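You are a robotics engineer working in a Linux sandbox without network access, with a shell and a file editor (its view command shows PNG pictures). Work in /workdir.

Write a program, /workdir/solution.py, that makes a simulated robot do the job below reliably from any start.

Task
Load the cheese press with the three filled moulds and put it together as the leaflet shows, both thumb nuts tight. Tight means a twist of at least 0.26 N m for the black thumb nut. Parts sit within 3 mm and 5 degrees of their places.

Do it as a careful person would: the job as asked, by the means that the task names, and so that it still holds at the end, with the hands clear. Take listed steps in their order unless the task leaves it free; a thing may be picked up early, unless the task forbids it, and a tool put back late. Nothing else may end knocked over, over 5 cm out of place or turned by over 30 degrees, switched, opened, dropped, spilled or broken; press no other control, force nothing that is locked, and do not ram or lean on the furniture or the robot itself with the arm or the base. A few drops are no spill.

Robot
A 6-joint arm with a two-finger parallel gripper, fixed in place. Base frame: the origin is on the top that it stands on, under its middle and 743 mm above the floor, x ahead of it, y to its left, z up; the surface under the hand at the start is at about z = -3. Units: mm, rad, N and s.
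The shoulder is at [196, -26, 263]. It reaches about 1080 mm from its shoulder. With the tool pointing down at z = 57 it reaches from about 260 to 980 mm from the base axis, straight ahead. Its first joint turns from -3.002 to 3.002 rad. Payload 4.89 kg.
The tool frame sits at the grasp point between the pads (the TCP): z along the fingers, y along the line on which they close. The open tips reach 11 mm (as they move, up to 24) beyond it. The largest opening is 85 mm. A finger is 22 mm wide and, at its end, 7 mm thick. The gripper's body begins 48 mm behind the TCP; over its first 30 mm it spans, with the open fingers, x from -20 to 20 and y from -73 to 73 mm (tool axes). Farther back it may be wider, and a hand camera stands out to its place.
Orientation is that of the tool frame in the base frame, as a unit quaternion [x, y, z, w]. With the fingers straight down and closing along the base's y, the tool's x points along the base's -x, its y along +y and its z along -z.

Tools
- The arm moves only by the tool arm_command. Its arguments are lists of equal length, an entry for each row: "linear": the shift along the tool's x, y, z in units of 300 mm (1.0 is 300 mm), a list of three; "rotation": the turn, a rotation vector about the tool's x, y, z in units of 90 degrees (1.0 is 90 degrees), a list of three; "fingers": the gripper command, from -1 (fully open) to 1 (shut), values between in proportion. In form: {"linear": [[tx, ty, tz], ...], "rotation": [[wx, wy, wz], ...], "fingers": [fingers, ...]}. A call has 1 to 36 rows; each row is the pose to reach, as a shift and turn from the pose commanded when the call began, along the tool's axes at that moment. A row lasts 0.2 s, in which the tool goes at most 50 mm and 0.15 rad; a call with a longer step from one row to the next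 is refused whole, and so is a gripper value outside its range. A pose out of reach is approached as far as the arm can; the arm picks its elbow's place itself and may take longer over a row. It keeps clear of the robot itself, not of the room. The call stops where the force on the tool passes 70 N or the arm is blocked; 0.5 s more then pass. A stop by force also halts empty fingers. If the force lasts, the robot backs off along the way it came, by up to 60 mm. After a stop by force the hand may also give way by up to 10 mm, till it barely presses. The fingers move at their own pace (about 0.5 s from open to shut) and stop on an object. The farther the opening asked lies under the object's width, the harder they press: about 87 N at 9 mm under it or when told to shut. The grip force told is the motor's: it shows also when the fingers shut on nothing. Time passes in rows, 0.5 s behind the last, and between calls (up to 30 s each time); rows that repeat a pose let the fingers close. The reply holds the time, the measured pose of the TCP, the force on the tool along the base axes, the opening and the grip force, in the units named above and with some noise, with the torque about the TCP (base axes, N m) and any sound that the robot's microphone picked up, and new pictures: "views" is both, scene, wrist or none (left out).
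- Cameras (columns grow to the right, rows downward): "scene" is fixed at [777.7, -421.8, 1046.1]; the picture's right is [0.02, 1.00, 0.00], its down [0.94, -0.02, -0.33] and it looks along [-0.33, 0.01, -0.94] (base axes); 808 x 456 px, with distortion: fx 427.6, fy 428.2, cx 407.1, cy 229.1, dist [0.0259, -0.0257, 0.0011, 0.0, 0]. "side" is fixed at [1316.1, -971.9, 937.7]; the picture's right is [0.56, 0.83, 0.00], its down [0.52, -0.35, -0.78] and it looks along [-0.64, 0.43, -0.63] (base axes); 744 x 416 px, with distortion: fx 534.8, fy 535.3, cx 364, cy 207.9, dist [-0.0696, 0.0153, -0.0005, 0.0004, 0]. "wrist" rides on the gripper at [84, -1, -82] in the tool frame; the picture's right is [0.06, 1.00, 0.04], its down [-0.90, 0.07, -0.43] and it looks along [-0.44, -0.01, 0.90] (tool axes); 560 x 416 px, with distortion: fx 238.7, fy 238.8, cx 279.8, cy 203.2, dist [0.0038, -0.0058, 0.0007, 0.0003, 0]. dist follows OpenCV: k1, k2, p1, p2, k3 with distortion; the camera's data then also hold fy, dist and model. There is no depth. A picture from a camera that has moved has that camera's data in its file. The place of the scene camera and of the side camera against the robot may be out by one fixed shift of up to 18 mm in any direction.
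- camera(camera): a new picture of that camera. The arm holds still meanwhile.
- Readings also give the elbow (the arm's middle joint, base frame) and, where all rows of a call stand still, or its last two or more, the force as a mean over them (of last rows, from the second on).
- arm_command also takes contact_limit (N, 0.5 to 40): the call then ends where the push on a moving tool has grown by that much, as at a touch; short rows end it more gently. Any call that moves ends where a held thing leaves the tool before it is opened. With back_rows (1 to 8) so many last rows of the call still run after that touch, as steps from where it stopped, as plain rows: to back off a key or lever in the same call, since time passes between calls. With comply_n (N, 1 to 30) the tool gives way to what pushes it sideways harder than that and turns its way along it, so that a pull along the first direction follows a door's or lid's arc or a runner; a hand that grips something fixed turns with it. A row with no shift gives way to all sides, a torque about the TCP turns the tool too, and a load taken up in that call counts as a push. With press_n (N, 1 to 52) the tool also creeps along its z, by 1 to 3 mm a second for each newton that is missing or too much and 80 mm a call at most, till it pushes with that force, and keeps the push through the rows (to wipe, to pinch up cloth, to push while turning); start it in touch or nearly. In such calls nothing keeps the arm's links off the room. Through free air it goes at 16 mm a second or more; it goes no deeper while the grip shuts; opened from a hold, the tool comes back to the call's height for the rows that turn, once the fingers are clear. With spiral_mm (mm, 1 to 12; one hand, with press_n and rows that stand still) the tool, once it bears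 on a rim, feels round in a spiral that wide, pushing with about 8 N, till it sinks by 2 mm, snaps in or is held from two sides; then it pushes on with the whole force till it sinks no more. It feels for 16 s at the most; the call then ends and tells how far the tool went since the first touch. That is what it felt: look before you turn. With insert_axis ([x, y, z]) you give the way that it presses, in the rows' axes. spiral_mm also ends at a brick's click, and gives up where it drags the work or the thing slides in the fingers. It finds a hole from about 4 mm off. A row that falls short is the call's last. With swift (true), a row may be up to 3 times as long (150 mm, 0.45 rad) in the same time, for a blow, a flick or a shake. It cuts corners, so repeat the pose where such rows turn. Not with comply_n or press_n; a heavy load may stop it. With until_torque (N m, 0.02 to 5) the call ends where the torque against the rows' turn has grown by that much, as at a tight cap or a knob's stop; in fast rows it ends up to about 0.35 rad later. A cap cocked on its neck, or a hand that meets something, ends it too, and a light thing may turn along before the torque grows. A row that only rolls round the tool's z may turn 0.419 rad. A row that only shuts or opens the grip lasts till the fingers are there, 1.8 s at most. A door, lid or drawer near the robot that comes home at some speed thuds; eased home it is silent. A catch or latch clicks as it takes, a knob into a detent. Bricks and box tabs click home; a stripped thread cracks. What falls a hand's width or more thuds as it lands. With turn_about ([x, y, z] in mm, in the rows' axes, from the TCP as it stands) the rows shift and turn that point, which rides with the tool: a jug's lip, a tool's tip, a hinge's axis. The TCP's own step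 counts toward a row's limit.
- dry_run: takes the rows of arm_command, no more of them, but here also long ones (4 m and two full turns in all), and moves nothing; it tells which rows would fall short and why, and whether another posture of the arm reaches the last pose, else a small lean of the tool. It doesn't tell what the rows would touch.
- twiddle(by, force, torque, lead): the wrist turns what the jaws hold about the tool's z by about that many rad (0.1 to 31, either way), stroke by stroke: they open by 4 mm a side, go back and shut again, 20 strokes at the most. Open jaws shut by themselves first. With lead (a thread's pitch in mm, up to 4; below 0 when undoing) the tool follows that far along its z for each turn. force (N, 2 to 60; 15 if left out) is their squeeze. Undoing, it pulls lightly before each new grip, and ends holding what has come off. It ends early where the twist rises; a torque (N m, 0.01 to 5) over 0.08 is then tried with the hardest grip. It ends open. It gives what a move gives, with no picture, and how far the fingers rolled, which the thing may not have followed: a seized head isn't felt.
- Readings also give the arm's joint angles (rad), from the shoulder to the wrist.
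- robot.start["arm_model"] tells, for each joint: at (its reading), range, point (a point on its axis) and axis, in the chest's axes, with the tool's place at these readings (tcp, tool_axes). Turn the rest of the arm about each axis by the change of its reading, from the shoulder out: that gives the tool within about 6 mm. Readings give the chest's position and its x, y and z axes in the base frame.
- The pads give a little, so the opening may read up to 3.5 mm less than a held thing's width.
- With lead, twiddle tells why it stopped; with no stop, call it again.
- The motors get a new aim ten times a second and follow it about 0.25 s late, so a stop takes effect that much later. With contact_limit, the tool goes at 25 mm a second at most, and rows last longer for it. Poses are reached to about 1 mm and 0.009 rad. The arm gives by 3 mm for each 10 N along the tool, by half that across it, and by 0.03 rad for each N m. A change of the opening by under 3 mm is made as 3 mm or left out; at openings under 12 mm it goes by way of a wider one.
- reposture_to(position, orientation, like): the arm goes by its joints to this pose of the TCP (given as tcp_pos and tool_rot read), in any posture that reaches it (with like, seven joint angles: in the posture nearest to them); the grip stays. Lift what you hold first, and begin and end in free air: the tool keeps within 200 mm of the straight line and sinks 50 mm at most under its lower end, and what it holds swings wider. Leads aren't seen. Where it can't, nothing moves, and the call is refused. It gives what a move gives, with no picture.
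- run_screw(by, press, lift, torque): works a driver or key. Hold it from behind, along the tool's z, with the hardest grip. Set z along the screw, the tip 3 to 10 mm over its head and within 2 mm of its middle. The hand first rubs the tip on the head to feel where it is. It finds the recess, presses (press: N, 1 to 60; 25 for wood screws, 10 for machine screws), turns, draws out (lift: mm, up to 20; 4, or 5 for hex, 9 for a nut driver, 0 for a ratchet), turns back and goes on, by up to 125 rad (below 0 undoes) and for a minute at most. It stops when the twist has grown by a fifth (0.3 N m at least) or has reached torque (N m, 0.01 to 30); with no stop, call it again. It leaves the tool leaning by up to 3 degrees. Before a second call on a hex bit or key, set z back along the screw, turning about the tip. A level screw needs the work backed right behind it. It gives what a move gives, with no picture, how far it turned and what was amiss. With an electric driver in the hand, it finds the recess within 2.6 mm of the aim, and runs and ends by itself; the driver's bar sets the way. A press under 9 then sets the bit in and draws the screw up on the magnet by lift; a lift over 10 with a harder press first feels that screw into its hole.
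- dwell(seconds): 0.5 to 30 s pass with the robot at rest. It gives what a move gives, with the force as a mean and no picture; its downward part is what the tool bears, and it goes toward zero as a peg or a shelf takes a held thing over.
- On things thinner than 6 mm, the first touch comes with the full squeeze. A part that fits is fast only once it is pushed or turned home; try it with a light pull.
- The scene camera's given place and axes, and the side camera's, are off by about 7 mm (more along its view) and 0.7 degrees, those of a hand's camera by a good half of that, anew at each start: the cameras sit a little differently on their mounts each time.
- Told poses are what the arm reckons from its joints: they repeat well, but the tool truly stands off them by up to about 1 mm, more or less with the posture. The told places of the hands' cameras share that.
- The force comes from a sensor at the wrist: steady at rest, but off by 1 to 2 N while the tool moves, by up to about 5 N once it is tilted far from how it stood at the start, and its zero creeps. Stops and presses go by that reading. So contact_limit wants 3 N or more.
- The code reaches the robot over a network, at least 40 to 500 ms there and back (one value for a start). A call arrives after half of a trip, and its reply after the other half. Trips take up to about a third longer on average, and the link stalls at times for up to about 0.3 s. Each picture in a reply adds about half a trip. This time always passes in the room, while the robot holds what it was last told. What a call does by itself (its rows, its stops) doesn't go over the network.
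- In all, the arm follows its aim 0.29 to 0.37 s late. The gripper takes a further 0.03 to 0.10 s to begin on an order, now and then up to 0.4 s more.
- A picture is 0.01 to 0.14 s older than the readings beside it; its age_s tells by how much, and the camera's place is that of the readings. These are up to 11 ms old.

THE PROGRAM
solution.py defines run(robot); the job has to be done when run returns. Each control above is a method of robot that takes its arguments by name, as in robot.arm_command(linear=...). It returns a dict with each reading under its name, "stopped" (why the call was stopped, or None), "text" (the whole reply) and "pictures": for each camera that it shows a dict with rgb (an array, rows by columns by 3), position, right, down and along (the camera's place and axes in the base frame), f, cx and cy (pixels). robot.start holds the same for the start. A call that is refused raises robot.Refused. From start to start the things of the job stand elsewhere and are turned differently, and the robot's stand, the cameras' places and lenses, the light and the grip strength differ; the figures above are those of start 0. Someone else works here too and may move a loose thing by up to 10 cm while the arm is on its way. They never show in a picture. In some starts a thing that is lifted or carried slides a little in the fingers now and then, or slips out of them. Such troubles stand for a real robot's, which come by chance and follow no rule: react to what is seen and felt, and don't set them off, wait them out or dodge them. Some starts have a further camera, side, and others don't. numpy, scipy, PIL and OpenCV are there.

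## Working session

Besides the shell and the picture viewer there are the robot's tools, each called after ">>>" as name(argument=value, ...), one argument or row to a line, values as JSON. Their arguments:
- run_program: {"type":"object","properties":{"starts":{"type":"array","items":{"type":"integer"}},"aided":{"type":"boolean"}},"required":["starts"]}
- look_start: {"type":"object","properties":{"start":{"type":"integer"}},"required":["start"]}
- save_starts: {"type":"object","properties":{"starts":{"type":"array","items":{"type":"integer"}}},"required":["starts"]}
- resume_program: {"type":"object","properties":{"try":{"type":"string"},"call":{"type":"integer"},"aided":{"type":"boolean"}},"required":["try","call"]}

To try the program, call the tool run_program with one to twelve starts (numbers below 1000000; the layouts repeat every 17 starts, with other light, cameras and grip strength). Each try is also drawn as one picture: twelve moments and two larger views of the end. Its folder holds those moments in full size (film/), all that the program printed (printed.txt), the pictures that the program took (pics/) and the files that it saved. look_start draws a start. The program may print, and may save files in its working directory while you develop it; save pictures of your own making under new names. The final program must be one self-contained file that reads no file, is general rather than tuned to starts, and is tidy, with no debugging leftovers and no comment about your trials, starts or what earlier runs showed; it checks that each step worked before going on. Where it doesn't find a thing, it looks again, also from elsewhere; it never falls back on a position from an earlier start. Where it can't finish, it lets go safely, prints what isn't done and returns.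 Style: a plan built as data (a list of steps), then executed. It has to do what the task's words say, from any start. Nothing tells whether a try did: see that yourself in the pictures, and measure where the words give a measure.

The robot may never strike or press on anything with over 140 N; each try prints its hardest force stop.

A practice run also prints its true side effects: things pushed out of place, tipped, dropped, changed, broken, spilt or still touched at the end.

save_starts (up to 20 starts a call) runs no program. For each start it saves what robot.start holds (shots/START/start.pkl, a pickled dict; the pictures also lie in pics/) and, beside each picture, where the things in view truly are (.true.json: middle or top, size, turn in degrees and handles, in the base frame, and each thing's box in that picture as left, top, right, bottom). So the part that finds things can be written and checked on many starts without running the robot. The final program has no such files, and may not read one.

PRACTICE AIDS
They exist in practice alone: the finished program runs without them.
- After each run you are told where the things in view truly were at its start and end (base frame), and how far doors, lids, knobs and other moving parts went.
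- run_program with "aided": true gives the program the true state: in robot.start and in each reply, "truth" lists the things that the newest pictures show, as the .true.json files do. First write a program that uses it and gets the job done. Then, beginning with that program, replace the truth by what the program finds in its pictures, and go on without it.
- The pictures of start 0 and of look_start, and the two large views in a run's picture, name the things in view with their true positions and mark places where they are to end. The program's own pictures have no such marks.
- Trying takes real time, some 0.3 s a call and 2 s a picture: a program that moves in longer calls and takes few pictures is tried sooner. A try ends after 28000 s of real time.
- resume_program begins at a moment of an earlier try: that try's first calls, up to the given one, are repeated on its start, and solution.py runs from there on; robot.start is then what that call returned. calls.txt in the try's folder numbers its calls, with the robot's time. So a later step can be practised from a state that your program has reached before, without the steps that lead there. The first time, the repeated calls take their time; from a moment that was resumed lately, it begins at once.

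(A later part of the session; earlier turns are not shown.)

>>> run_program(
  starts=[80,87,88,89,90,91,92,93,94,95,96,98],
)

```text
start 80: the program ran to its end; ended at 1085 s after 786 calls; force stops 0; side effects: none; picture: runs/029_start80/film.png
truly, at the start (base frame, mm): cheese press base middle [589.0, -185.0, 75.0], turned -22.0 degrees; filled cheese mould middle [267.0, -417.0, 27.0], turned 175.0 degrees; blue follower middle [480.0, -482.0, 12.0], turned 0.0 degrees; filled cheese mould middle [338.0, -347.0, 27.0], turned -71.0 degrees; blue follower middle [336.0, -480.0, 16.0], turned -96.0 degrees; filled cheese mould middle [379.0, -295.0, 27.0], turned 118.0 degrees; blue follower middle [414.0, -548.0, 12.0], turned 8.0 degrees; wooden press bar middle [761.0, 3.0, 19.0], turned -39.0 degrees; steel top bar middle [803.0, 39.0, 14.0], turned -34.0 degrees; white drip block middle [702.0, -85.0, 10.0], turned -48.0 degrees; red spring middle [844.0, 228.0, 9.0], turned -160.0 degrees; red spring middle [785.0, 97.0, 17.0], turned 2.0 degrees; black thumb nut middle [859.0, 65.0, 14.0], turned -137.0 degrees; black thumb nut middle [911.0, 22.0, 14.0], turned -151.0 degrees; steel curd tray middle [356.0, -406.0, -1.0], turned 49.0 degrees; cheese press leaflet middle [443.0, 72.0, 118.0], turned 44.0 degrees
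truly, at the end (base frame, mm): cheese press base middle [589.0, -186.0, 75.0], turned -22.0 degrees; filled cheese mould middle [589.0, -186.0, 41.0], turned -157.0 degrees; blue follower middle [526.0, -161.0, 74.0], turned 138.0 degrees; filled cheese mould middle [652.0, -212.0, 41.0], turned -153.0 degrees; blue follower middle [652.0, -212.0, 74.0], turned -168.0 degrees; filled cheese mould middle [527.0, -161.0, 41.0], turned -103.0 degrees; blue follower middle [589.0, -186.0, 74.0], turned 46.0 degrees; wooden press bar middle [589.0, -186.0, 101.0], turned -22.0 degrees; steel top bar middle [590.0, -186.0, 144.0], turned -22.0 degrees; white drip block middle [589.0, -186.0, 12.0], turned -22.0 degrees; red spring middle [703.0, -231.0, 125.0], turned 71.0 degrees; red spring middle [477.0, -140.0, 125.0], turned 0.0 degrees; black thumb nut middle [476.0, -139.0, 160.0], turned 180.0 degrees; black thumb nut middle [703.0, -232.0, 160.0], turned 133.0 degrees; steel curd tray middle [356.0, -406.0, -1.0], turned 49.0 degrees
The press is loaded and put together, and both thumb nuts are tight.

start 87: the program ran to its end; ended at 1265 s after 701 calls; force stops 0; side effects: none; picture: runs/029_start87/film.png
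truly, at the start (base frame, mm): cheese press base middle [567.0, -455.0, 82.0], turned 168.0 degrees; filled cheese mould middle [517.0, -805.0, 33.0], turned -145.0 degrees; blue follower middle [591.0, -786.0, 22.0], turned 71.0 degrees; filled cheese mould middle [532.0, -709.0, 33.0], turned -58.0 degrees; blue follower middle [534.0, -632.0, 22.0], turned 1.0 degrees; filled cheese mould middle [706.0, -738.0, 29.0], turned 55.0 degrees; blue follower middle [581.0, -667.0, 22.0], turned 100.0 degrees; wooden press bar middle [569.0, -119.0, 25.0], turned 10.0 degrees; steel top bar middle [549.0, -61.0, 20.0], turned 10.0 degrees; white drip block middle [578.0, -198.0, 16.0], turned 14.0 degrees; red spring middle [334.0, 83.0, 15.0], turned 134.0 degrees; red spring middle [420.0, -1.0, 23.0], turned 105.0 degrees; black thumb nut middle [546.0, 24.0, 20.0], turned -13.0 degrees; black thumb nut middle [608.0, 10.0, 20.0], turned -146.0 degrees; cheese press leaflet middle [241.0, -465.0, 125.0], turned 78.0 degrees; press parts board middle [555.0, -102.0, 9.0], turned 104.0 degrees
truly, at the end (base frame, mm): cheese press base middle [564.0, -446.0, 82.0], turned 167.0 degrees; filled cheese mould middle [631.0, -462.0, 47.0], turned -18.0 degrees; blue follower middle [498.0, -431.0, 80.0], turned -142.0 degrees; filled cheese mould middle [564.0, -446.0, 47.0], turned -61.0 degrees; blue follower middle [563.0, -446.0, 80.0], turned 8.0 degrees; filled cheese mould middle [498.0, -431.0, 47.0], turned -158.0 degrees; blue follower middle [631.0, -461.0, 80.0], turned 9.0 degrees; wooden press bar middle [564.0, -446.0, 108.0], turned -13.0 degrees; steel top bar middle [564.0, -446.0, 151.0], turned -12.0 degrees; white drip block middle [564.0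, -446.0, 18.0], turned -13.0 degrees; red spring middle [685.0, -473.0, 132.0], turned -179.0 degrees; red spring middle [444.0, -420.0, 132.0], turned 62.0 degrees; black thumb nut middle [684.0, -474.0, 167.0], turned -162.0 degrees; black thumb nut middle [443.0, -419.0, 167.0], turned -82.0 degrees; cheese press leaflet middle [241.0, -465.0, 125.0], turned 78.0 degrees
The press is loaded and put together, and both thumb nuts are tight.

start 88: the program ran to its end; ended at 1439 s after 895 calls; force stops 0; side effects: none; picture: runs/029_start88/film.png
truly, at the start (base frame, mm): cheese press base middle [524.0, -297.0, 87.0], turned -54.0 degrees; filled cheese mould middle [201.0, -513.0, 35.0], turned 161.0 degrees; blue follower middle [204.0, -577.0, 23.0], turned 73.0 degrees; filled cheese mould middle [275.0, -496.0, 35.0], turned 76.0 degrees; blue follower middle [295.0, -640.0, 19.0], turned -102.0 degrees; filled cheese mould middle [302.0, -392.0, 35.0], turned 28.0 degrees; blue follower middle [430.0, -517.0, 19.0], turned 59.0 degrees; wooden press bar middle [705.0, -123.0, 26.0], turned -50.0 degrees; steel top bar middle [756.0, -81.0, 21.0], turned -50.0 degrees; white drip block middle [643.0, -160.0, 17.0], turned -50.0 degrees; red spring middle [758.0, 175.0, 16.0], turned -145.0 degrees; red spring middle [856.0, -57.0, 24.0], turned 158.0 degrees; black thumb nut middle [718.0, 36.0, 21.0], turned -171.0 degrees; black thumb nut middle [862.0, -129.0, 21.0], turned -120.0 degrees; steel curd tray middle [267.0, -486.0, 4.0], turned 38.0 degrees
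truly, at the end (base frame, mm): cheese press base middle [524.0, -298.0, 87.0], turned -54.0 degrees; filled cheese mould middle [482.0, -238.0, 50.0], turned -43.0 degrees; blue follower middle [567.0, -357.0, 85.0], turned 19.0 degrees; filled cheese mould middle [566.0, -357.0, 50.0], turned 12.0 degrees; blue follower middle [482.0, -239.0, 85.0], turned 23.0 degrees; filled cheese mould middle [524.0, -298.0, 50.0], turned 54.0 degrees; blue follower middle [524.0, -298.0, 85.0], turned 74.0 degrees; wooden press bar middle [523.0, -298.0, 114.0], turned -55.0 degrees; steel top bar middle [523.0, -298.0, 160.0], turned 126.0 degrees; white drip block middle [524.0, -298.0, 19.0], turned -54.0 degrees; red spring middle [599.0, -406.0, 140.0], turned -111.0 degrees; red spring middle [448.0, -192.0, 140.0], turned 113.0 degrees; black thumb nut middle [448.0, -191.0, 177.0], turned -41.0 degrees; black thumb nut middle [600.0, -404.0, 177.0], turned 53.0 degrees; cheese press leaflet middle [395.0, -4.0, 122.0], turned 52.0 degrees
The press is loaded and put together, and both thumb nuts are tight.

start 89: the program ran to its end; ended at 1046 s after 702 calls; force stops 0; side effects: none; picture: runs/029_start89/film.png
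truly, at the start (base frame, mm): cheese press base middle [571.0, -294.0, 83.0], turned -159.0 degrees; filled cheese mould middle [543.0, -711.0, 34.0], turned 2.0 degrees; blue follower middle [615.0, -684.0, 23.0], turned 104.0 degrees; filled cheese mould middle [536.0, -628.0, 34.0], turned -77.0 degrees; blue follower middle [612.0, -545.0, 23.0], turned -76.0 degrees; filled cheese mould middle [533.0, -529.0, 34.0], turned 59.0 degrees; blue follower middle [728.0, -597.0, 19.0], turned 131.0 degrees; wooden press bar middle [539.0, -61.0, 26.0], turned 11.0 degrees; steel top bar middle [537.0, 3.0, 21.0], turned 8.0 degrees; white drip block middle [557.0, -138.0, 17.0], turned 9.0 degrees; red spring middle [378.0, -116.0, 16.0], turned -179.0 degrees; red spring middle [501.0, 38.0, 24.0], turned -28.0 degrees; black thumb nut middle [532.0, 115.0, 13.0], turned -150.0 degrees; black thumb nut middle [615.0, 105.0, 21.0], turned 25.0 degrees; cheese press leaflet middle [261.0, -355.0, 131.0], turned 91.0 degrees
truly, at the end (base frame, mm): cheese press base middle [570.0, -293.0, 83.0], turned -159.0 degrees; filled cheese mould middle [633.0, -268.0, 48.0], turned -167.0 degrees; blue follower middle [633.0, -269.0, 81.0], turned 15.0 degrees; filled cheese mould middle [507.0, -318.0, 48.0], turned 173.0 degrees; blue follower middle [507.0, -318.0, 81.0], turned 46.0 degrees; filled cheese mould middle [570.0, -293.0, 48.0], turned 71.0 degrees; blue follower middle [570.0, -292.0, 81.0], turned 142.0 degrees; wooden press bar middle [570.0, -293.0, 108.0], turned 21.0 degrees; steel top bar middle [570.0, -292.0, 152.0], turned 21.0 degrees; white drip block middle [570.0, -292.0, 19.0], turned 21.0 degrees; red spring middle [684.0, -248.0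, 132.0], turned 102.0 degrees; red spring middle [456.0, -337.0, 133.0], turned 13.0 degrees; black thumb nut middle [456.0, -337.0, 169.0], turned -126.0 degrees; black thumb nut middle [685.0, -248.0, 167.0], turned -70.0 degrees; cheese press leaflet middle [261.0, -355.0, 131.0], turned 91.0 degrees
The press is loaded and put together, and both thumb nuts are tight.

start 90: the program ran to its end; ended at 1344 s after 833 calls; force stops 0; side effects: none; picture: runs/029_start90/film.png
truly, at the start (base frame, mm): cheese press base middle [484.0, -494.0, 81.0], turned -101.0 degrees; filled cheese mould middle [400.0, -888.0, 30.0], turned 88.0 degrees; blue follower middle [589.0, -868.0, 14.0], turned -161.0 degrees; filled cheese mould middle [417.0, -817.0, 30.0], turned 136.0 degrees; blue follower middle [595.0, -745.0, 14.0], turned 168.0 degrees; filled cheese mould middle [400.0, -702.0, 30.0], turned -93.0 degrees; blue follower middle [490.0, -782.0, 18.0], turned -97.0 degrees; wooden press bar middle [553.0, -182.0, 21.0], turned -24.0 degrees; steel top bar middle [563.0, -128.0, 16.0], turned -25.0 degrees; white drip block middle [513.0, -266.0, 12.0], turned -16.0 degrees; red spring middle [397.0, 26.0, 11.0], turned -161.0 degrees; red spring middle [549.0, -72.0, 19.0], turned -106.0 degrees; black thumb nut middle [611.0, -48.0, 16.0], turned 32.0 degrees; black thumb nut middle [695.0, -126.0, 16.0], turned -150.0 degrees; press parts board middle [549.0, -168.0, 5.0], turned 70.0 degrees
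truly, at the end (base frame, mm): cheese press base middle [482.0, -497.0, 81.0], turned -102.0 degrees; filled cheese mould middle [497.0, -427.0, 45.0], turned 166.0 degrees; blue follower middle [497.0, -428.0, 80.0], turned -73.0 degrees; filled cheese mould middle [467.0, -568.0, 45.0], turned -76.0 degrees; blue follower middle [466.0, -568.0, 80.0], turned 6.0 degrees; filled cheese mould middle [481.0, -497.0, 45.0], turned -85.0 degrees; blue follower middle [482.0, -497.0, 80.0], turned -90.0 degrees; wooden press bar middle [482.0, -498.0, 108.0], turned -102.0 degrees; steel top bar middle [481.0, -496.0, 154.0], turned -102.0 degrees; white drip block middle [482.0, -497.0, 14.0], turned -102.0 degrees; red spring middle [453.0, -624.0, 133.0], turned 68.0 degrees; red spring middle [510.0, -372.0, 134.0], turned 167.0 degrees; black thumb nut middle [454.0, -624.0, 171.0], turned 2.0 degrees; black thumb nut middle [509.0, -370.0, 171.0], turned 72.0 degrees; cheese press leaflet middle [198.0, -491.0, 123.0], turned 99.0 degrees
The press is loaded and put together, and both thumb nuts are tight.

start 91: the program ran to its end; ended at 674 s after 333 calls; force stops 0; side effects: press spring on the floor; picture: runs/029_start91/film.png
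truly, at the start (base frame, mm): cheese press base middle [479.0, -541.0, 68.0], turned 107.0 degrees; filled cheese mould middle [556.0, -851.0, 19.0], turned -15.0 degrees; blue follower middle [398.0, -886.0, 12.0], turned -176.0 degrees; filled cheese mould middle [367.0, -838.0, 23.0], turned 42.0 degrees; blue follower middle [453.0, -839.0, 12.0], turned 62.0 degrees; filled cheese mould middle [384.0, -761.0, 23.0], turned -20.0 degrees; blue follower middle [495.0, -785.0, 12.0], turned 67.0 degrees; wooden press bar middle [470.0, -270.0, 15.0], turned 167.0 degrees; steel top bar middle [487.0, -211.0, 10.0], turned 176.0 degrees; white drip block middle [471.0, -341.0, 6.0], turned -7.0 degrees; red spring middle [403.0, -31.0, 5.0], turned -113.0 degrees; red spring middle [416.0, -141.0, 13.0], turned -38.0 degrees; black thumb nut middle [510.0, -67.0, 3.0], turned 94.0 degrees; black thumb nut middle [601.0, -145.0, 10.0], turned 33.0 degrees; press parts board middle [483.0, -249.0, 0.0], turned 83.0 degrees
truly, at the end (base frame, mm): cheese press base middle [479.0, -541.0, 68.0], turned 107.0 degrees; filled cheese mould middle [460.0, -480.0, 36.0], turned 133.0 degrees; blue follower middle [460.0, -481.0, 67.0], turned -72.0 degrees; filled cheese mould middle [479.0, -541.0, 36.0], turned 41.0 degrees; blue follower middle [499.0, -603.0, 67.0], turned 49.0 degrees; filled cheese mould middle [499.0, -603.0, 36.0], turned -143.0 degrees; blue follower middle [479.0, -542.0, 67.0], turned 71.0 degrees; wooden press bar middle [479.0, -541.0, 93.0], turned 108.0 degrees; steel top bar middle [487.0, -211.0, 10.0], turned 176.0 degrees; white drip block middle [479.0, -542.0, 8.0], turned 108.0 degrees; red spring middle [564.0, -267.0,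 -741.0], turned -171.0 degrees; red spring middle [513.0, -651.0, 116.0], turned 31.0 degrees; black thumb nut middle [510.0, -67.0, 3.0], turned 94.0 degrees; black thumb nut middle [601.0, -145.0, 10.0], turned 33.0 degrees; steel curd tray middle [422.0, -839.0, -4.0], turned 72.0 degrees; cheese press leaflet middle [179.0, -501.0, 119.0], turned 88.0 degrees
Stopped: no spring was found. Not done: fit spring, fit steel bar, feel stack, mount thumb nut, tighten thumb nut, stand back.

start 92: the program ran to its end; ended at 1066 s after 716 calls; force stops 0; side effects: none; picture: runs/029_start92/film.png
truly, at the start (base frame, mm): cheese press base middle [539.0, -330.0, 74.0], turned -6.0 degrees; filled cheese mould middle [526.0, -766.0, 28.0], turned 95.0 degrees; blue follower middle [605.0, -690.0, 17.0], turned 99.0 degrees; filled cheese mould middle [496.0, -699.0, 28.0], turned -115.0 degrees; blue follower middle [709.0, -669.0, 13.0], turned 10.0 degrees; filled cheese mould middle [502.0, -636.0, 28.0], turned 82.0 degrees; blue follower middle [702.0, -590.0, 13.0], turned -51.0 degrees; wooden press bar middle [556.0, -76.0, 20.0], turned -12.0 degrees; steel top bar middle [562.0, -17.0, 15.0], turned 174.0 degrees; white drip block middle [626.0, -158.0, 11.0], turned -4.0 degrees; red spring middle [459.0, -107.0, 18.0], turned -70.0 degrees; red spring middle [566.0, 66.0, 18.0], turned 80.0 degrees; black thumb nut middle [605.0, 36.0, 15.0], turned -179.0 degrees; black thumb nut middle [652.0, 43.0, 15.0], turned -139.0 degrees; cheese press leaflet middle [241.0, -311.0, 121.0], turned 92.0 degrees
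truly, at the end (base frame, mm): cheese press base middle [539.0, -329.0, 74.0], turned -6.0 degrees; filled cheese mould middle [539.0, -330.0, 41.0], turned 99.0 degrees; blue follower middle [539.0, -329.0, 72.0], turned 112.0 degrees; filled cheese mould middle [604.0, -337.0, 41.0], turned -51.0 degrees; blue follower middle [476.0, -322.0, 72.0], turned 153.0 degrees; filled cheese mould middle [475.0, -322.0, 41.0], turned -134.0 degrees; blue follower middle [604.0, -336.0, 72.0], turned -163.0 degrees; wooden press bar middle [539.0, -330.0, 98.0], turned -7.0 degrees; steel top bar middle [538.0, -330.0, 139.0], turned 174.0 degrees; white drip block middle [539.0, -329.0, 13.0], turned -6.0 degrees; red spring middle [656.0, -343.0, 122.0], turned 6.0 degrees; red spring middle [423.0, -317.0, 120.0], turned 34.0 degrees; black thumb nut middle [423.0, -316.0, 154.0], turned 149.0 degrees; black thumb nut middle [655.0, -342.0, 155.0], turned -56.0 degrees; cheese press leaflet middle [241.0, -311.0, 121.0], turned 92.0 degrees
The press is loaded and put together, and both thumb nuts are tight.

start 93: the program ran to its end; ended at 1091 s after 781 calls; force stops 0; side effects: none; picture: runs/029_start93/film.png
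truly, at the start (base frame, mm): cheese press base middle [565.0, -439.0, 73.0], turned -175.0 degrees; filled cheese mould middle [537.0, -755.0, 28.0], turned -123.0 degrees; blue follower middle [611.0, -755.0, 18.0], turned 33.0 degrees; filled cheese mould middle [733.0, -744.0, 24.0], turned -130.0 degrees; blue follower middle [712.0, -546.0, 14.0], turned -107.0 degrees; filled cheese mould middle [529.0, -593.0, 28.0], turned 55.0 degrees; blue follower middle [602.0, -586.0, 18.0], turned -80.0 degrees; wooden press bar middle [526.0, -114.0, 20.0], turned -9.0 degrees; steel top bar middle [541.0, -49.0, 16.0], turned 171.0 degrees; white drip block middle [583.0, -202.0, 12.0], turned -179.0 degrees; red spring middle [427.0, 84.0, 11.0], turned 12.0 degrees; red spring middle [488.0, 10.0, 19.0], turned -60.0 degrees; black thumb nut middle [571.0, -2.0, 16.0], turned 122.0 degrees; black thumb nut middle [622.0, 19.0, 16.0], turned -75.0 degrees; press parts board middle [538.0, -88.0, 6.0], turned 89.0 degrees
truly, at the end (base frame, mm): cheese press base middle [565.0, -438.0, 73.0], turned -176.0 degrees; filled cheese mould middle [565.0, -438.0, 41.0], turned -128.0 degrees; blue follower middle [627.0, -432.0, 71.0], turned 157.0 degrees; filled cheese mould middle [628.0, -433.0, 41.0], turned -95.0 degrees; blue follower middle [566.0, -438.0, 72.0], turned -113.0 degrees; filled cheese mould middle [501.0, -442.0, 41.0], turned 48.0 degrees; blue follower middle [502.0, -443.0, 72.0], turned 75.0 degrees; wooden press bar middle [565.0, -438.0, 97.0], turned 4.0 degrees; steel top bar middle [565.0, -437.0, 137.0], turned -176.0 degrees; white drip block middle [565.0, -438.0, 14.0], turned -176.0 degrees; red spring middle [452.0, -446.0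, 120.0], turned 44.0 degrees; red spring middle [679.0, -428.0, 119.0], turned -105.0 degrees; black thumb nut middle [451.0, -447.0, 153.0], turned 126.0 degrees; black thumb nut middle [679.0, -429.0, 151.0], turned -89.0 degrees; cheese press leaflet middle [288.0, -509.0, 122.0], turned 91.0 degrees
The press is loaded and put together, and both thumb nuts are tight.

start 94: the program ran to its end; ended at 1270 s after 931 calls; force stops 0; side effects: none; picture: runs/029_start94/film.png
truly, at the start (base frame, mm): cheese press base middle [505.0, -421.0, 81.0], turned -30.0 degrees; filled cheese mould middle [385.0, -803.0, 32.0], turned 124.0 degrees; blue follower middle [584.0, -809.0, 17.0], turned -157.0 degrees; filled cheese mould middle [378.0, -697.0, 32.0], turned -58.0 degrees; blue follower middle [488.0, -705.0, 21.0], turned -143.0 degrees; filled cheese mould middle [423.0, -622.0, 32.0], turned -104.0 degrees; blue follower middle [597.0, -697.0, 17.0], turned 88.0 degrees; wooden press bar middle [553.0, -120.0, 24.0], turned -12.0 degrees; steel top bar middle [542.0, -61.0, 19.0], turned -7.0 degrees; white drip block middle [452.0, -212.0, 15.0], turned 10.0 degrees; red spring middle [384.0, 86.0, 14.0], turned -149.0 degrees; red spring middle [480.0, -4.0, 22.0], turned 74.0 degrees; black thumb nut middle [614.0, -5.0, 19.0], turned 35.0 degrees; black thumb nut middle [666.0, 14.0, 19.0], turned -91.0 degrees; cheese press leaflet middle [187.0, -504.0, 126.0], turned 83.0 degrees
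truly, at the end (base frame, mm): cheese press base middle [505.0, -421.0, 81.0], turned -30.0 degrees; filled cheese mould middle [565.0, -456.0, 46.0], turned 30.0 degrees; blue follower middle [445.0, -388.0, 79.0], turned 124.0 degrees; filled cheese mould middle [445.0, -387.0, 46.0], turned 142.0 degrees; blue follower middle [565.0, -456.0, 79.0], turned -33.0 degrees; filled cheese mould middle [506.0, -422.0, 46.0], turned -94.0 degrees; blue follower middle [505.0, -422.0, 79.0], turned 98.0 degrees; wooden press bar middle [506.0, -422.0, 107.0], turned -30.0 degrees; steel top bar middle [504.0, -421.0, 150.0], turned -30.0 degrees; white drip block middle [505.0, -421.0, 17.0], turned -30.0 degrees; red spring middle [612.0, -484.0, 131.0], turned -100.0 degrees; red spring middle [399.0, -360.0, 131.0], turned 38.0 degrees; black thumb nut middle [398.0, -359.0, 166.0], turned 101.0 degrees; black thumb nut middle [612.0, -483.0, 166.0], turned 108.0 degrees; cheese press leaflet middle [187.0, -504.0, 126.0], turned 83.0 degrees
The press is loaded and put together, and both thumb nuts are tight.

start 95: the program ran to its end; ended at 1052 s after 751 calls; force stops 0; side effects: none; picture: runs/029_start95/film.png
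truly, at the start (base frame, mm): cheese press base middle [536.0, -328.0, 74.0], turned 169.0 degrees; filled cheese mould middle [565.0, -793.0, 29.0], turned -167.0 degrees; blue follower middle [655.0, -783.0, 19.0], turned -39.0 degrees; filled cheese mould middle [541.0, -738.0, 29.0], turned 157.0 degrees; blue follower middle [645.0, -723.0, 19.0], turned -27.0 degrees; filled cheese mould middle [532.0, -641.0, 29.0], turned 52.0 degrees; blue follower middle [626.0, -642.0, 19.0], turned -175.0 degrees; wooden press bar middle [488.0, -115.0, 21.0], turned 4.0 degrees; steel top bar middle [508.0, -57.0, 16.0], turned -3.0 degrees; white drip block middle [501.0, -185.0, 13.0], turned -3.0 degrees; red spring middle [418.0, 90.0, 12.0], turned -48.0 degrees; red spring middle [479.0, -7.0, 19.0], turned 52.0 degrees; black thumb nut middle [512.0, 19.0, 16.0], turned 81.0 degrees; black thumb nut middle [607.0, -20.0, 16.0], turned -62.0 degrees; cheese press leaflet middle [239.0, -364.0, 129.0], turned 100.0 degrees
truly, at the end (base frame, mm): cheese press base middle [536.0, -327.0, 74.0], turned 169.0 degrees; filled cheese mould middle [475.0, -315.0, 41.0], turned -28.0 degrees; blue follower middle [475.0, -314.0, 72.0], turned 110.0 degrees; filled cheese mould middle [536.0, -327.0, 42.0], turned 156.0 degrees; blue follower middle [598.0, -340.0, 72.0], turned -8.0 degrees; filled cheese mould middle [598.0, -339.0, 42.0], turned -70.0 degrees; blue follower middle [536.0, -327.0, 72.0], turned -166.0 degrees; wooden press bar middle [536.0, -327.0, 97.0], turned -11.0 degrees; steel top bar middle [535.0, -328.0, 137.0], turned -11.0 degrees; white drip block middle [536.0, -327.0, 15.0], turned -11.0 degrees; red spring middle [648.0, -350.0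, 120.0], turned 1.0 degrees; red spring middle [425.0, -305.0, 119.0], turned 9.0 degrees; black thumb nut middle [647.0, -349.0, 152.0], turned 11.0 degrees; black thumb nut middle [424.0, -305.0, 152.0], turned 90.0 degrees; cheese press leaflet middle [239.0, -364.0, 129.0], turned 100.0 degrees
The press is loaded and put together, and both thumb nuts are tight.

start 96: the program ran to its end; ended at 1203 s after 928 calls; force stops 0; side effects: none; picture: runs/029_start96/film.png
truly, at the start (base frame, mm): cheese press base middle [668.0, -179.0, 79.0], turned 148.0 degrees; filled cheese mould middle [389.0, -307.0, 28.0], turned 88.0 degrees; blue follower middle [386.0, -409.0, 17.0], turned -65.0 degrees; filled cheese mould middle [552.0, -414.0, 24.0], turned -116.0 degrees; blue follower middle [486.0, -329.0, 17.0], turned -46.0 degrees; filled cheese mould middle [427.0, -230.0, 28.0], turned 0.0 degrees; blue follower middle [473.0, -482.0, 13.0], turned -138.0 degrees; wooden press bar middle [865.0, 10.0, 20.0], turned -48.0 degrees; steel top bar middle [897.0, 61.0, 15.0], turned -53.0 degrees; white drip block middle [797.0, -38.0, 11.0], turned -49.0 degrees; red spring middle [897.0, 292.0, 10.0], turned 151.0 degrees; red spring middle [934.0, 145.0, 18.0], turned -143.0 degrees; black thumb nut middle [952.0, 92.0, 15.0], turned 42.0 degrees; black thumb nut middle [1004.0, 48.0, 15.0], turned -64.0 degrees; cheese press leaflet middle [470.0, 104.0, 122.0], turned 32.0 degrees; press parts board middle [872.0, 28.0, 4.0], turned 46.0 degrees
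truly, at the end (base frame, mm): cheese press base middle [668.0, -178.0, 79.0], turned 148.0 degrees; filled cheese mould middle [669.0, -178.0, 43.0], turned 115.0 degrees; blue follower middle [609.0, -141.0, 77.0], turned -127.0 degrees; filled cheese mould middle [728.0, -215.0, 43.0], turned 142.0 degrees; blue follower middle [728.0, -215.0, 77.0], turned 92.0 degrees; filled cheese mould middle [609.0, -140.0, 43.0], turned -163.0 degrees; blue follower middle [669.0, -178.0, 77.0], turned -109.0 degrees; wooden press bar middle [669.0, -178.0, 105.0], turned -32.0 degrees; steel top bar middle [667.0, -178.0, 150.0], turned 148.0 degrees; white drip block middle [668.0, -177.0, 13.0], turned -32.0 degrees; red spring middle [562.0, -111.0, 130.0], turned 98.0 degrees; red spring middle [776.0, -246.0, 130.0], turned -87.0 degrees; black thumb nut middle [775.0, -245.0, 166.0], turned 157.0 degrees; black thumb nut middle [561.0, -111.0, 166.0], turned -115.0 degrees; steel curd tray middle [409.0, -320.0, -1.0], turned 37.0 degrees
The press is loaded and put together, and both thumb nuts are tight.

start 98: the program ran to its end; ended at 1552 s after 952 calls; force stops 0; side effects: none; picture: runs/029_start98/film.png
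truly, at the start (base frame, mm): cheese press base middle [605.0, -356.0, 81.0], turned -32.0 degrees; filled cheese mould middle [611.0, -721.0, 28.0], turned -116.0 degrees; blue follower middle [682.0, -679.0, 16.0], turned 149.0 degrees; filled cheese mould middle [642.0, -617.0, 28.0], turned -47.0 degrees; blue follower middle [735.0, -547.0, 12.0], turned -63.0 degrees; filled cheese mould middle [556.0, -574.0, 28.0], turned -26.0 degrees; blue follower middle [617.0, -549.0, 16.0], turned -96.0 degrees; wooden press bar middle [584.0, -73.0, 20.0], turned -8.0 degrees; steel top bar middle [590.0, -21.0, 14.0], turned 176.0 degrees; white drip block middle [589.0, -169.0, 10.0], turned 0.0 degrees; red spring middle [483.0, 62.0, 18.0], turned 27.0 degrees; red spring middle [528.0, 37.0, 18.0], turned -163.0 degrees; black thumb nut middle [637.0, 49.0, 14.0], turned 38.0 degrees; black thumb nut middle [720.0, 35.0, 14.0], turned 122.0 degrees; press parts board middle [586.0, -64.0, 3.0], turned 85.0 degrees
truly, at the end (base frame, mm): cheese press base middle [606.0, -356.0, 81.0], turned -33.0 degrees; filled cheese mould middle [544.0, -316.0, 43.0], turned 84.0 degrees; blue follower middle [544.0, -317.0, 79.0], turned 75.0 degrees; filled cheese mould middle [607.0, -356.0, 43.0], turned -39.0 degrees; blue follower middle [607.0, -356.0, 79.0], turned -56.0 degrees; filled cheese mould middle [668.0, -396.0, 43.0], turned -154.0 degrees; blue follower middle [668.0, -395.0, 79.0], turned 12.0 degrees; wooden press bar middle [605.0, -356.0, 108.0], turned -33.0 degrees; steel top bar middle [605.0, -356.0, 154.0], turned 147.0 degrees; white drip block middle [606.0, -356.0, 12.0], turned -33.0 degrees; red spring middle [496.0, -285.0, 134.0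], turned -15.0 degrees; red spring middle [717.0, -427.0, 134.0], turned -111.0 degrees; black thumb nut middle [495.0, -285.0, 172.0], turned -36.0 degrees; black thumb nut middle [717.0, -427.0, 172.0], turned -76.0 degrees; cheese press leaflet middle [295.0, -435.0, 118.0], turned 105.0 degrees
The press is loaded and put together, and both thumb nuts are tight.
```

```bash
cd /workdir; cmp solution.py tmp/final_029.py && echo same; ls runs/029_start91/film; awk '$2>370 && $2<520' runs/029_start91/calls.txt | awk '{printf "%s:%s:%s ", $1,$2,substr($4,1,3)}' | fold -w 200; echo; cut -d' ' -f4- runs/029_start91/calls.txt | sort | uniq -c; cat runs/029_start91/printed.txt | cut -c1-200 | head
```

```text
same
00_0s.png
01_22s.png
02_53s.png
03_93s.png
04_123s.png
05_160s.png
06_209s.png
07_259s.png
08_324s.png
09_452s.png
10_564s.png
11_674s.png
191:370.6:arm 192:370.8:cam 193:374.8:arm 194:375.1:cam 195:378.9:arm 196:379.1:cam 197:381.0:arm 198:381.3:cam 199:384.7:arm 200:384.9:cam 201:386.5:arm 202:386.8:cam 203:388.8:arm 204:390.6:arm 205:
390.9:cam 206:397.0:arm 207:397.2:cam 208:399.0:arm 209:402.9:arm 210:405.9:arm 211:409.5:arm 212:410.9:arm 213:412.4:arm 214:412.6:cam 215:417.3:arm 216:417.5:cam 217:421.3:arm 218:421.6:cam 219:423.
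6:arm 220:423.9:cam 221:427.3:arm 222:427.6:cam 223:429.4:arm 224:429.6:cam 225:431.6:arm 226:433.4:arm 227:433.7:cam 228:436.4:arm 229:437.9:arm 230:439.4:arm 231:441.3:arm 232:441.5:cam 233:447.5:ar
m 234:447.7:cam 235:451.6:arm 236:451.8:cam 237:454.5:arm 238:454.8:cam 239:458.9:arm 240:459.1:cam 241:464.1:arm 242:464.4:cam 243:468.0:arm 244:468.3:cam 245:472.0:arm 246:472.2:cam 247:475.9:arm 24
8:476.2:cam 249:484.3:arm 250:484.5:cam 251:488.9:arm 252:489.1:cam 253:494.5:arm 254:494.8:cam 255:499.1:arm 256:499.4:cam 257:504.4:arm 258:510.1:arm 259:511.4:arm 260:511.6:cam 261:517.5:arm 262:51
7.7:cam 
    196 arm_command
    137 camera
Stopped: no spring was found. Not done: fit spring, fit steel bar, feel stack, mount thumb nut, tighten thumb nut, stand back.
```

View /workdir/runs/029_start91/film.png

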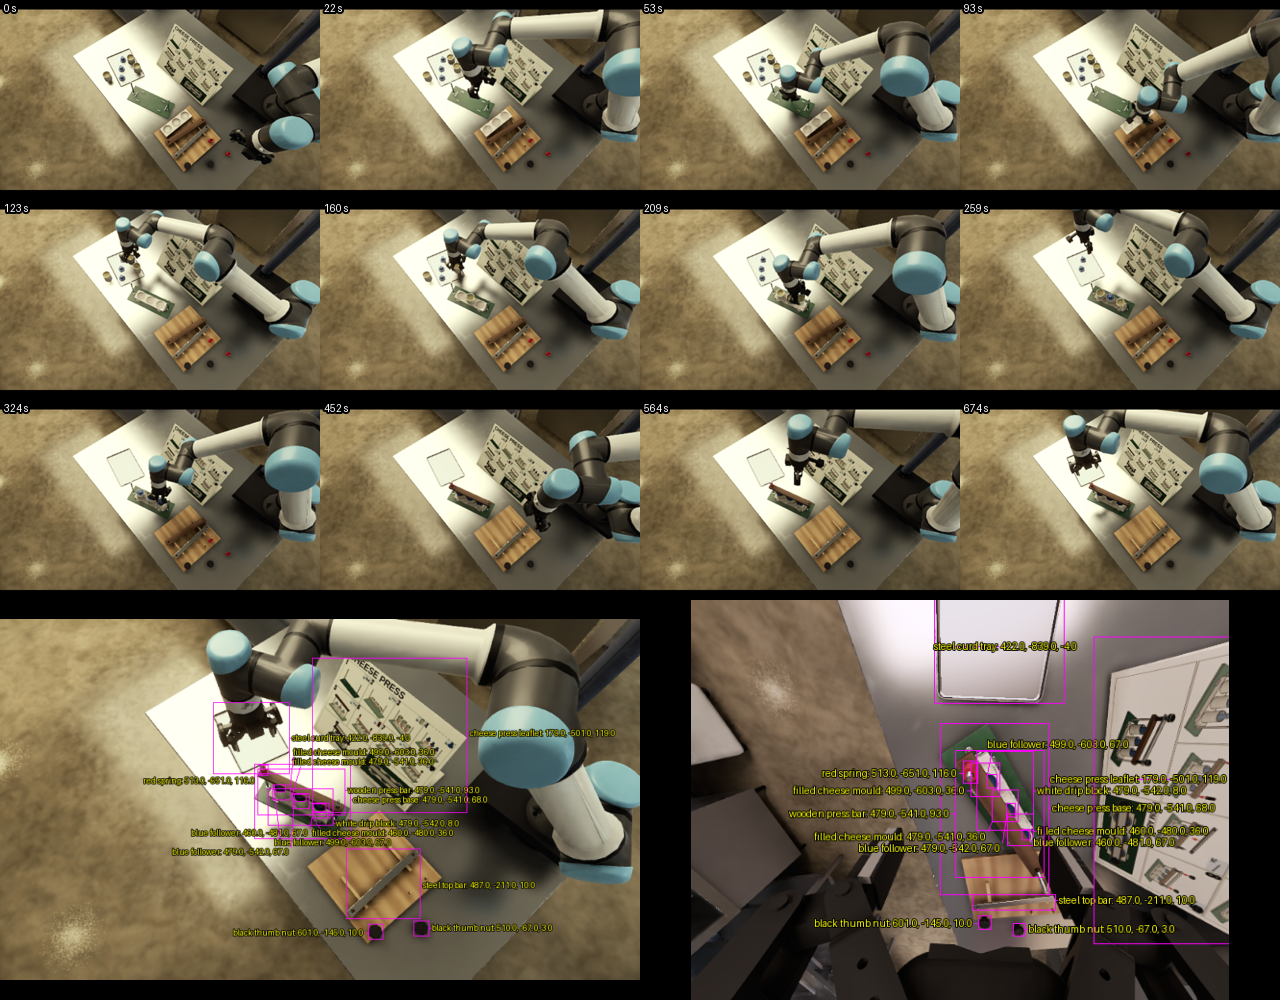

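```bash
cd /workdir && python3 - <<'E'
import cv2,glob,numpy as np,json,re
calls=[l.split() for l in open('runs/029_start91/calls.txt')]
cams=[int(c[0]) for c in calls if c[3]=='camera']
fs=sorted(f for f in glob.glob('runs/029_start91/pics/*.png') if '/000_' not in f); print(len(fs),len(cams),fs[:3],fs[-2:])
pick=[]
for n in (224,227,232,234,236,238):
    f=glob.glob(f'runs/029_start91/pics/{n:03d}_wrist.png')
    if f:
        j=json.load(open(f[0][:-3]+'json')); print(n,j.get('position'))
        i=cv2.imread(f[0]); cv2.putText(i,str(n),(5,25),0,.8,(0,255,255),2); pick.append(cv2.resize(i,(448,333)))
cv2.imwrite('tmp/o.png',np.vstack([np.hstack(pick[:3]),np.hstack(pick[3:6])]))
E
```

```text
137 137 ['runs/029_start91/pics/002_scene.png', 'runs/029_start91/pics/005_wrist.png', 'runs/029_start91/pics/008_wrist.png'] ['runs/029_start91/pics/374_wrist.png', 'runs/029_start91/pics/376_wrist.png']
232 [357.4, -87.5, 150.4]Traceback (most recent call last):
  File "<stdin>", line 11, in <module>
    return _nx.concatenate(arrs, 1, dtype=dtype, casting=casting)
           ~~~~~~~~~~~~~~~^^^^^^^^^^^^^^^^^^^^^^^^^^^^^^^^^^^^^^^
ValueError: need at least one array to concatenate
```

View /workdir/tmp/o.png

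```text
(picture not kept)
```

```bash
cd /workdir && python3 - <<'E'
import cv2,glob,numpy as np,json,re
calls=[l.split() for l in open('runs/029_start91/calls.txt')]
cams=[int(c[0]) for c in calls if c[3]=='camera']
fs=dict(zip(cams,sorted(f for f in glob.glob('runs/029_start91/pics/*.png') if '/000_' not in f)))
pick=[]
for n in (224,227,232,234,236,238):
    f=fs[n]; j=json.load(open(f[:-3]+'json')); print(n,j.get('position'))
    i=cv2.imread(f); cv2.putText(i,str(n),(5,25),0,.8,(0,255,255),2); pick.append(cv2.resize(i,(448,333)))
cv2.imwrite('tmp/s91.png',np.vstack([np.hstack(pick[:3]),np.hstack(pick[3:6])]))
E
```

```text
224 [350.6, -89.5, 111.2]
227 [350.2, -89.3, 176.2]
232 [349.2, -335.9, 411.9]
234 [480.4, -113.5, 412.5]
236 [364.9, -180.9, 412.0]
238 [351.0, 35.7, 412.0]
```

View /workdir/tmp/s91.png

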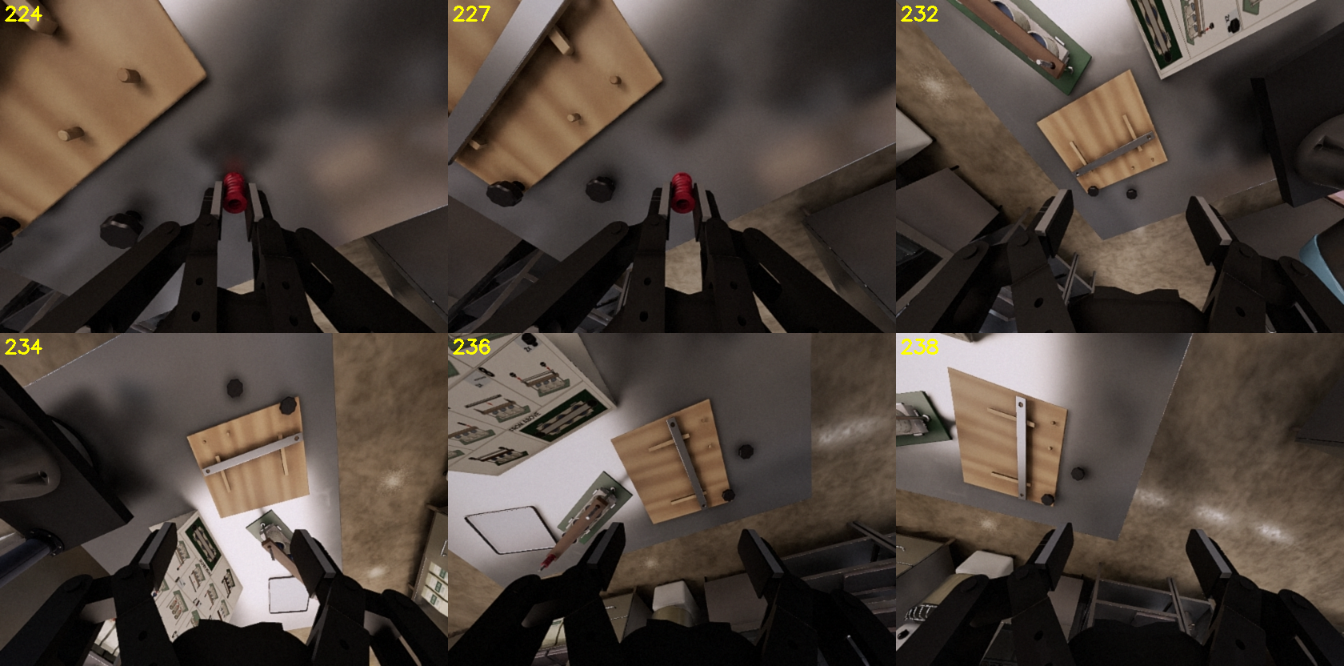

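```bash
cd /workdir && python3 - <<'E'
import glob,json
for d in sorted(glob.glob('runs/029_*')):
    calls=[l.split() for l in open(d+'/calls.txt')]
    t=[float(c[1]) for c in calls if c[3]=='camera']
    fs=sorted((f for f in glob.glob(d+'/pics/*.json') if '/000_' not in f and 'true' not in f),key=lambda f:int(f.split('/')[-1].split('_')[0]))
    hits=[round(a) for a,f in zip(t,fs) if 'wrist' in f and a>80 and abs(json.load(open(f))['position'][2]-412)<9]
    print(d[5:],'search looks at',hits[:12])
E
cmp solution.py runs/029_start80/solution.py && echo "solution.py is the file that was run"
```

```text
029_start80 search looks at []
029_start87 search looks at []
029_start88 search looks at []
029_start89 search looks at [130]
029_start90 search looks at [220, 528]
029_start91 search looks at [442, 448, 452, 455, 459, 484, 489, 495, 499, 512, 518, 522]
029_start92 search looks at []
029_start93 search looks at []
029_start94 search looks at []
029_start95 search looks at []
029_start96 search looks at []
029_start98 search looks at []
solution.py is the file that was run
```

View /workdir/runs/029_start98/film.png

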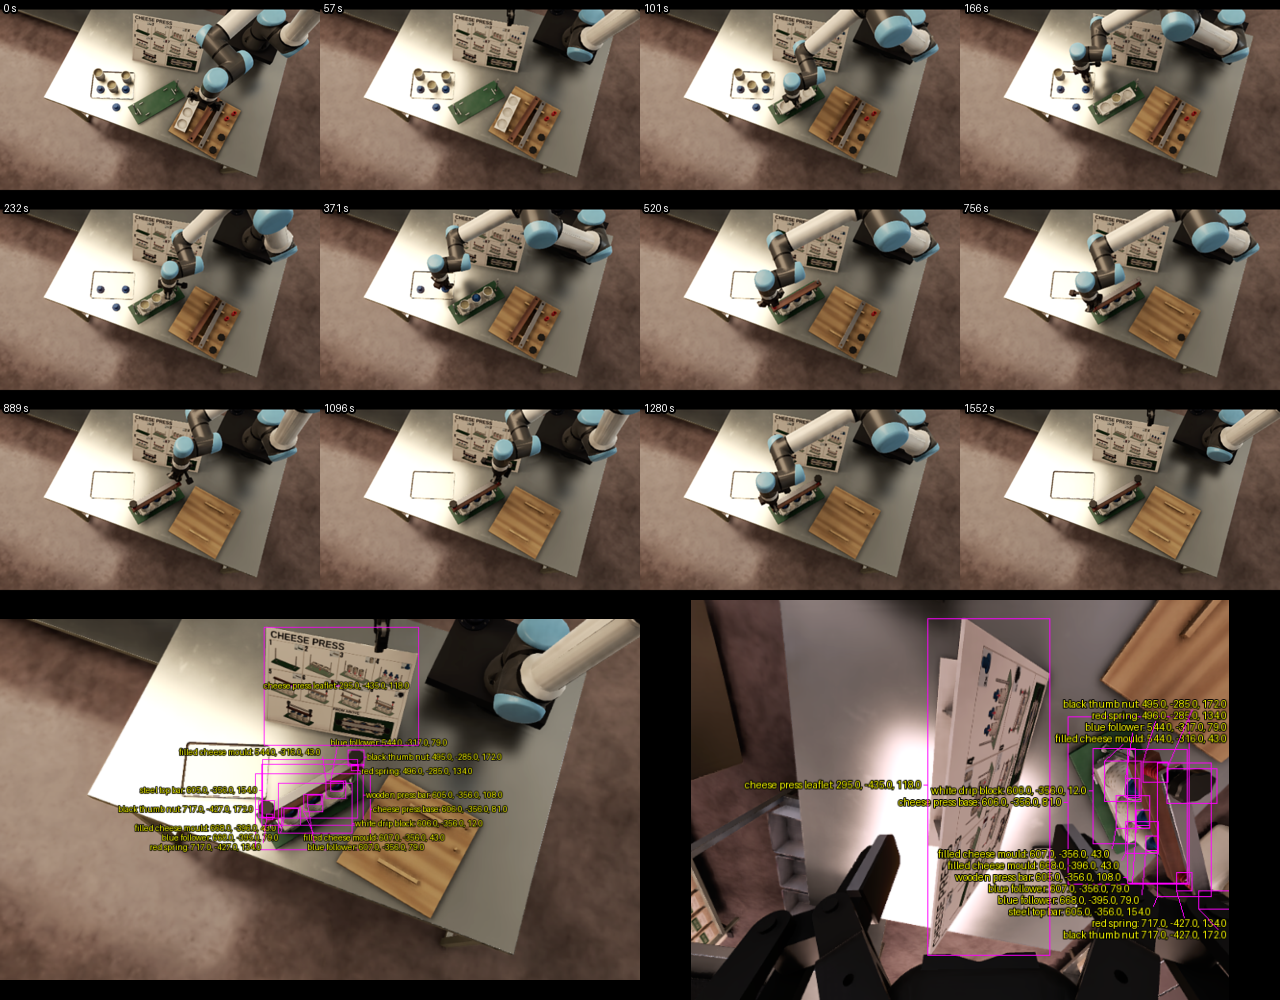

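```bash
cd /workdir && python3 - <<'E'
import glob,cv2,numpy as np
rows=[]
for s,when in ((89,130),(90,220),(90,528)):
    d=f'runs/029_start{s}'
    t=np.array([float(c[1]) for c in (l.split() for l in open(d+'/calls.txt')) if c[3]=='camera'])
    fs=sorted((f for f in glob.glob(d+'/pics/*.png') if '/000_' not in f),key=lambda f:int(f.split('/')[-1].split('_')[0]))
    k=int(np.abs(t-when).argmin()); row=[]
    for i in (k-2,k-1,k,k+1):
        im=cv2.resize(cv2.imread(fs[i]),(350,260)); cv2.putText(im,f'{s} {t[i]:.0f}s',(5,20),0,.6,(0,255,255),2); row.append(im)
    rows.append(np.hstack(row))
cv2.imwrite('tmp/s8990.png',np.vstack(rows))
E
```

```text
(no output)
```

View /workdir/tmp/s8990.png

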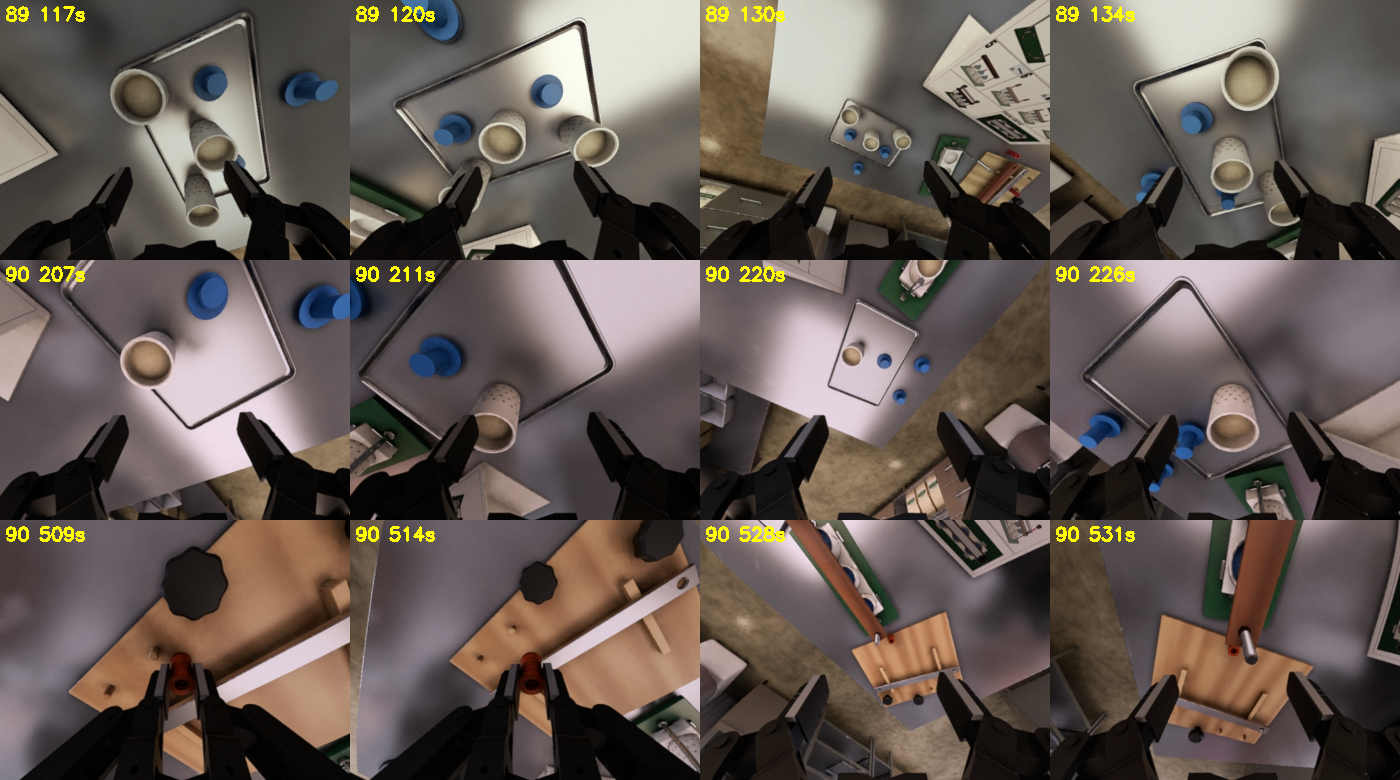

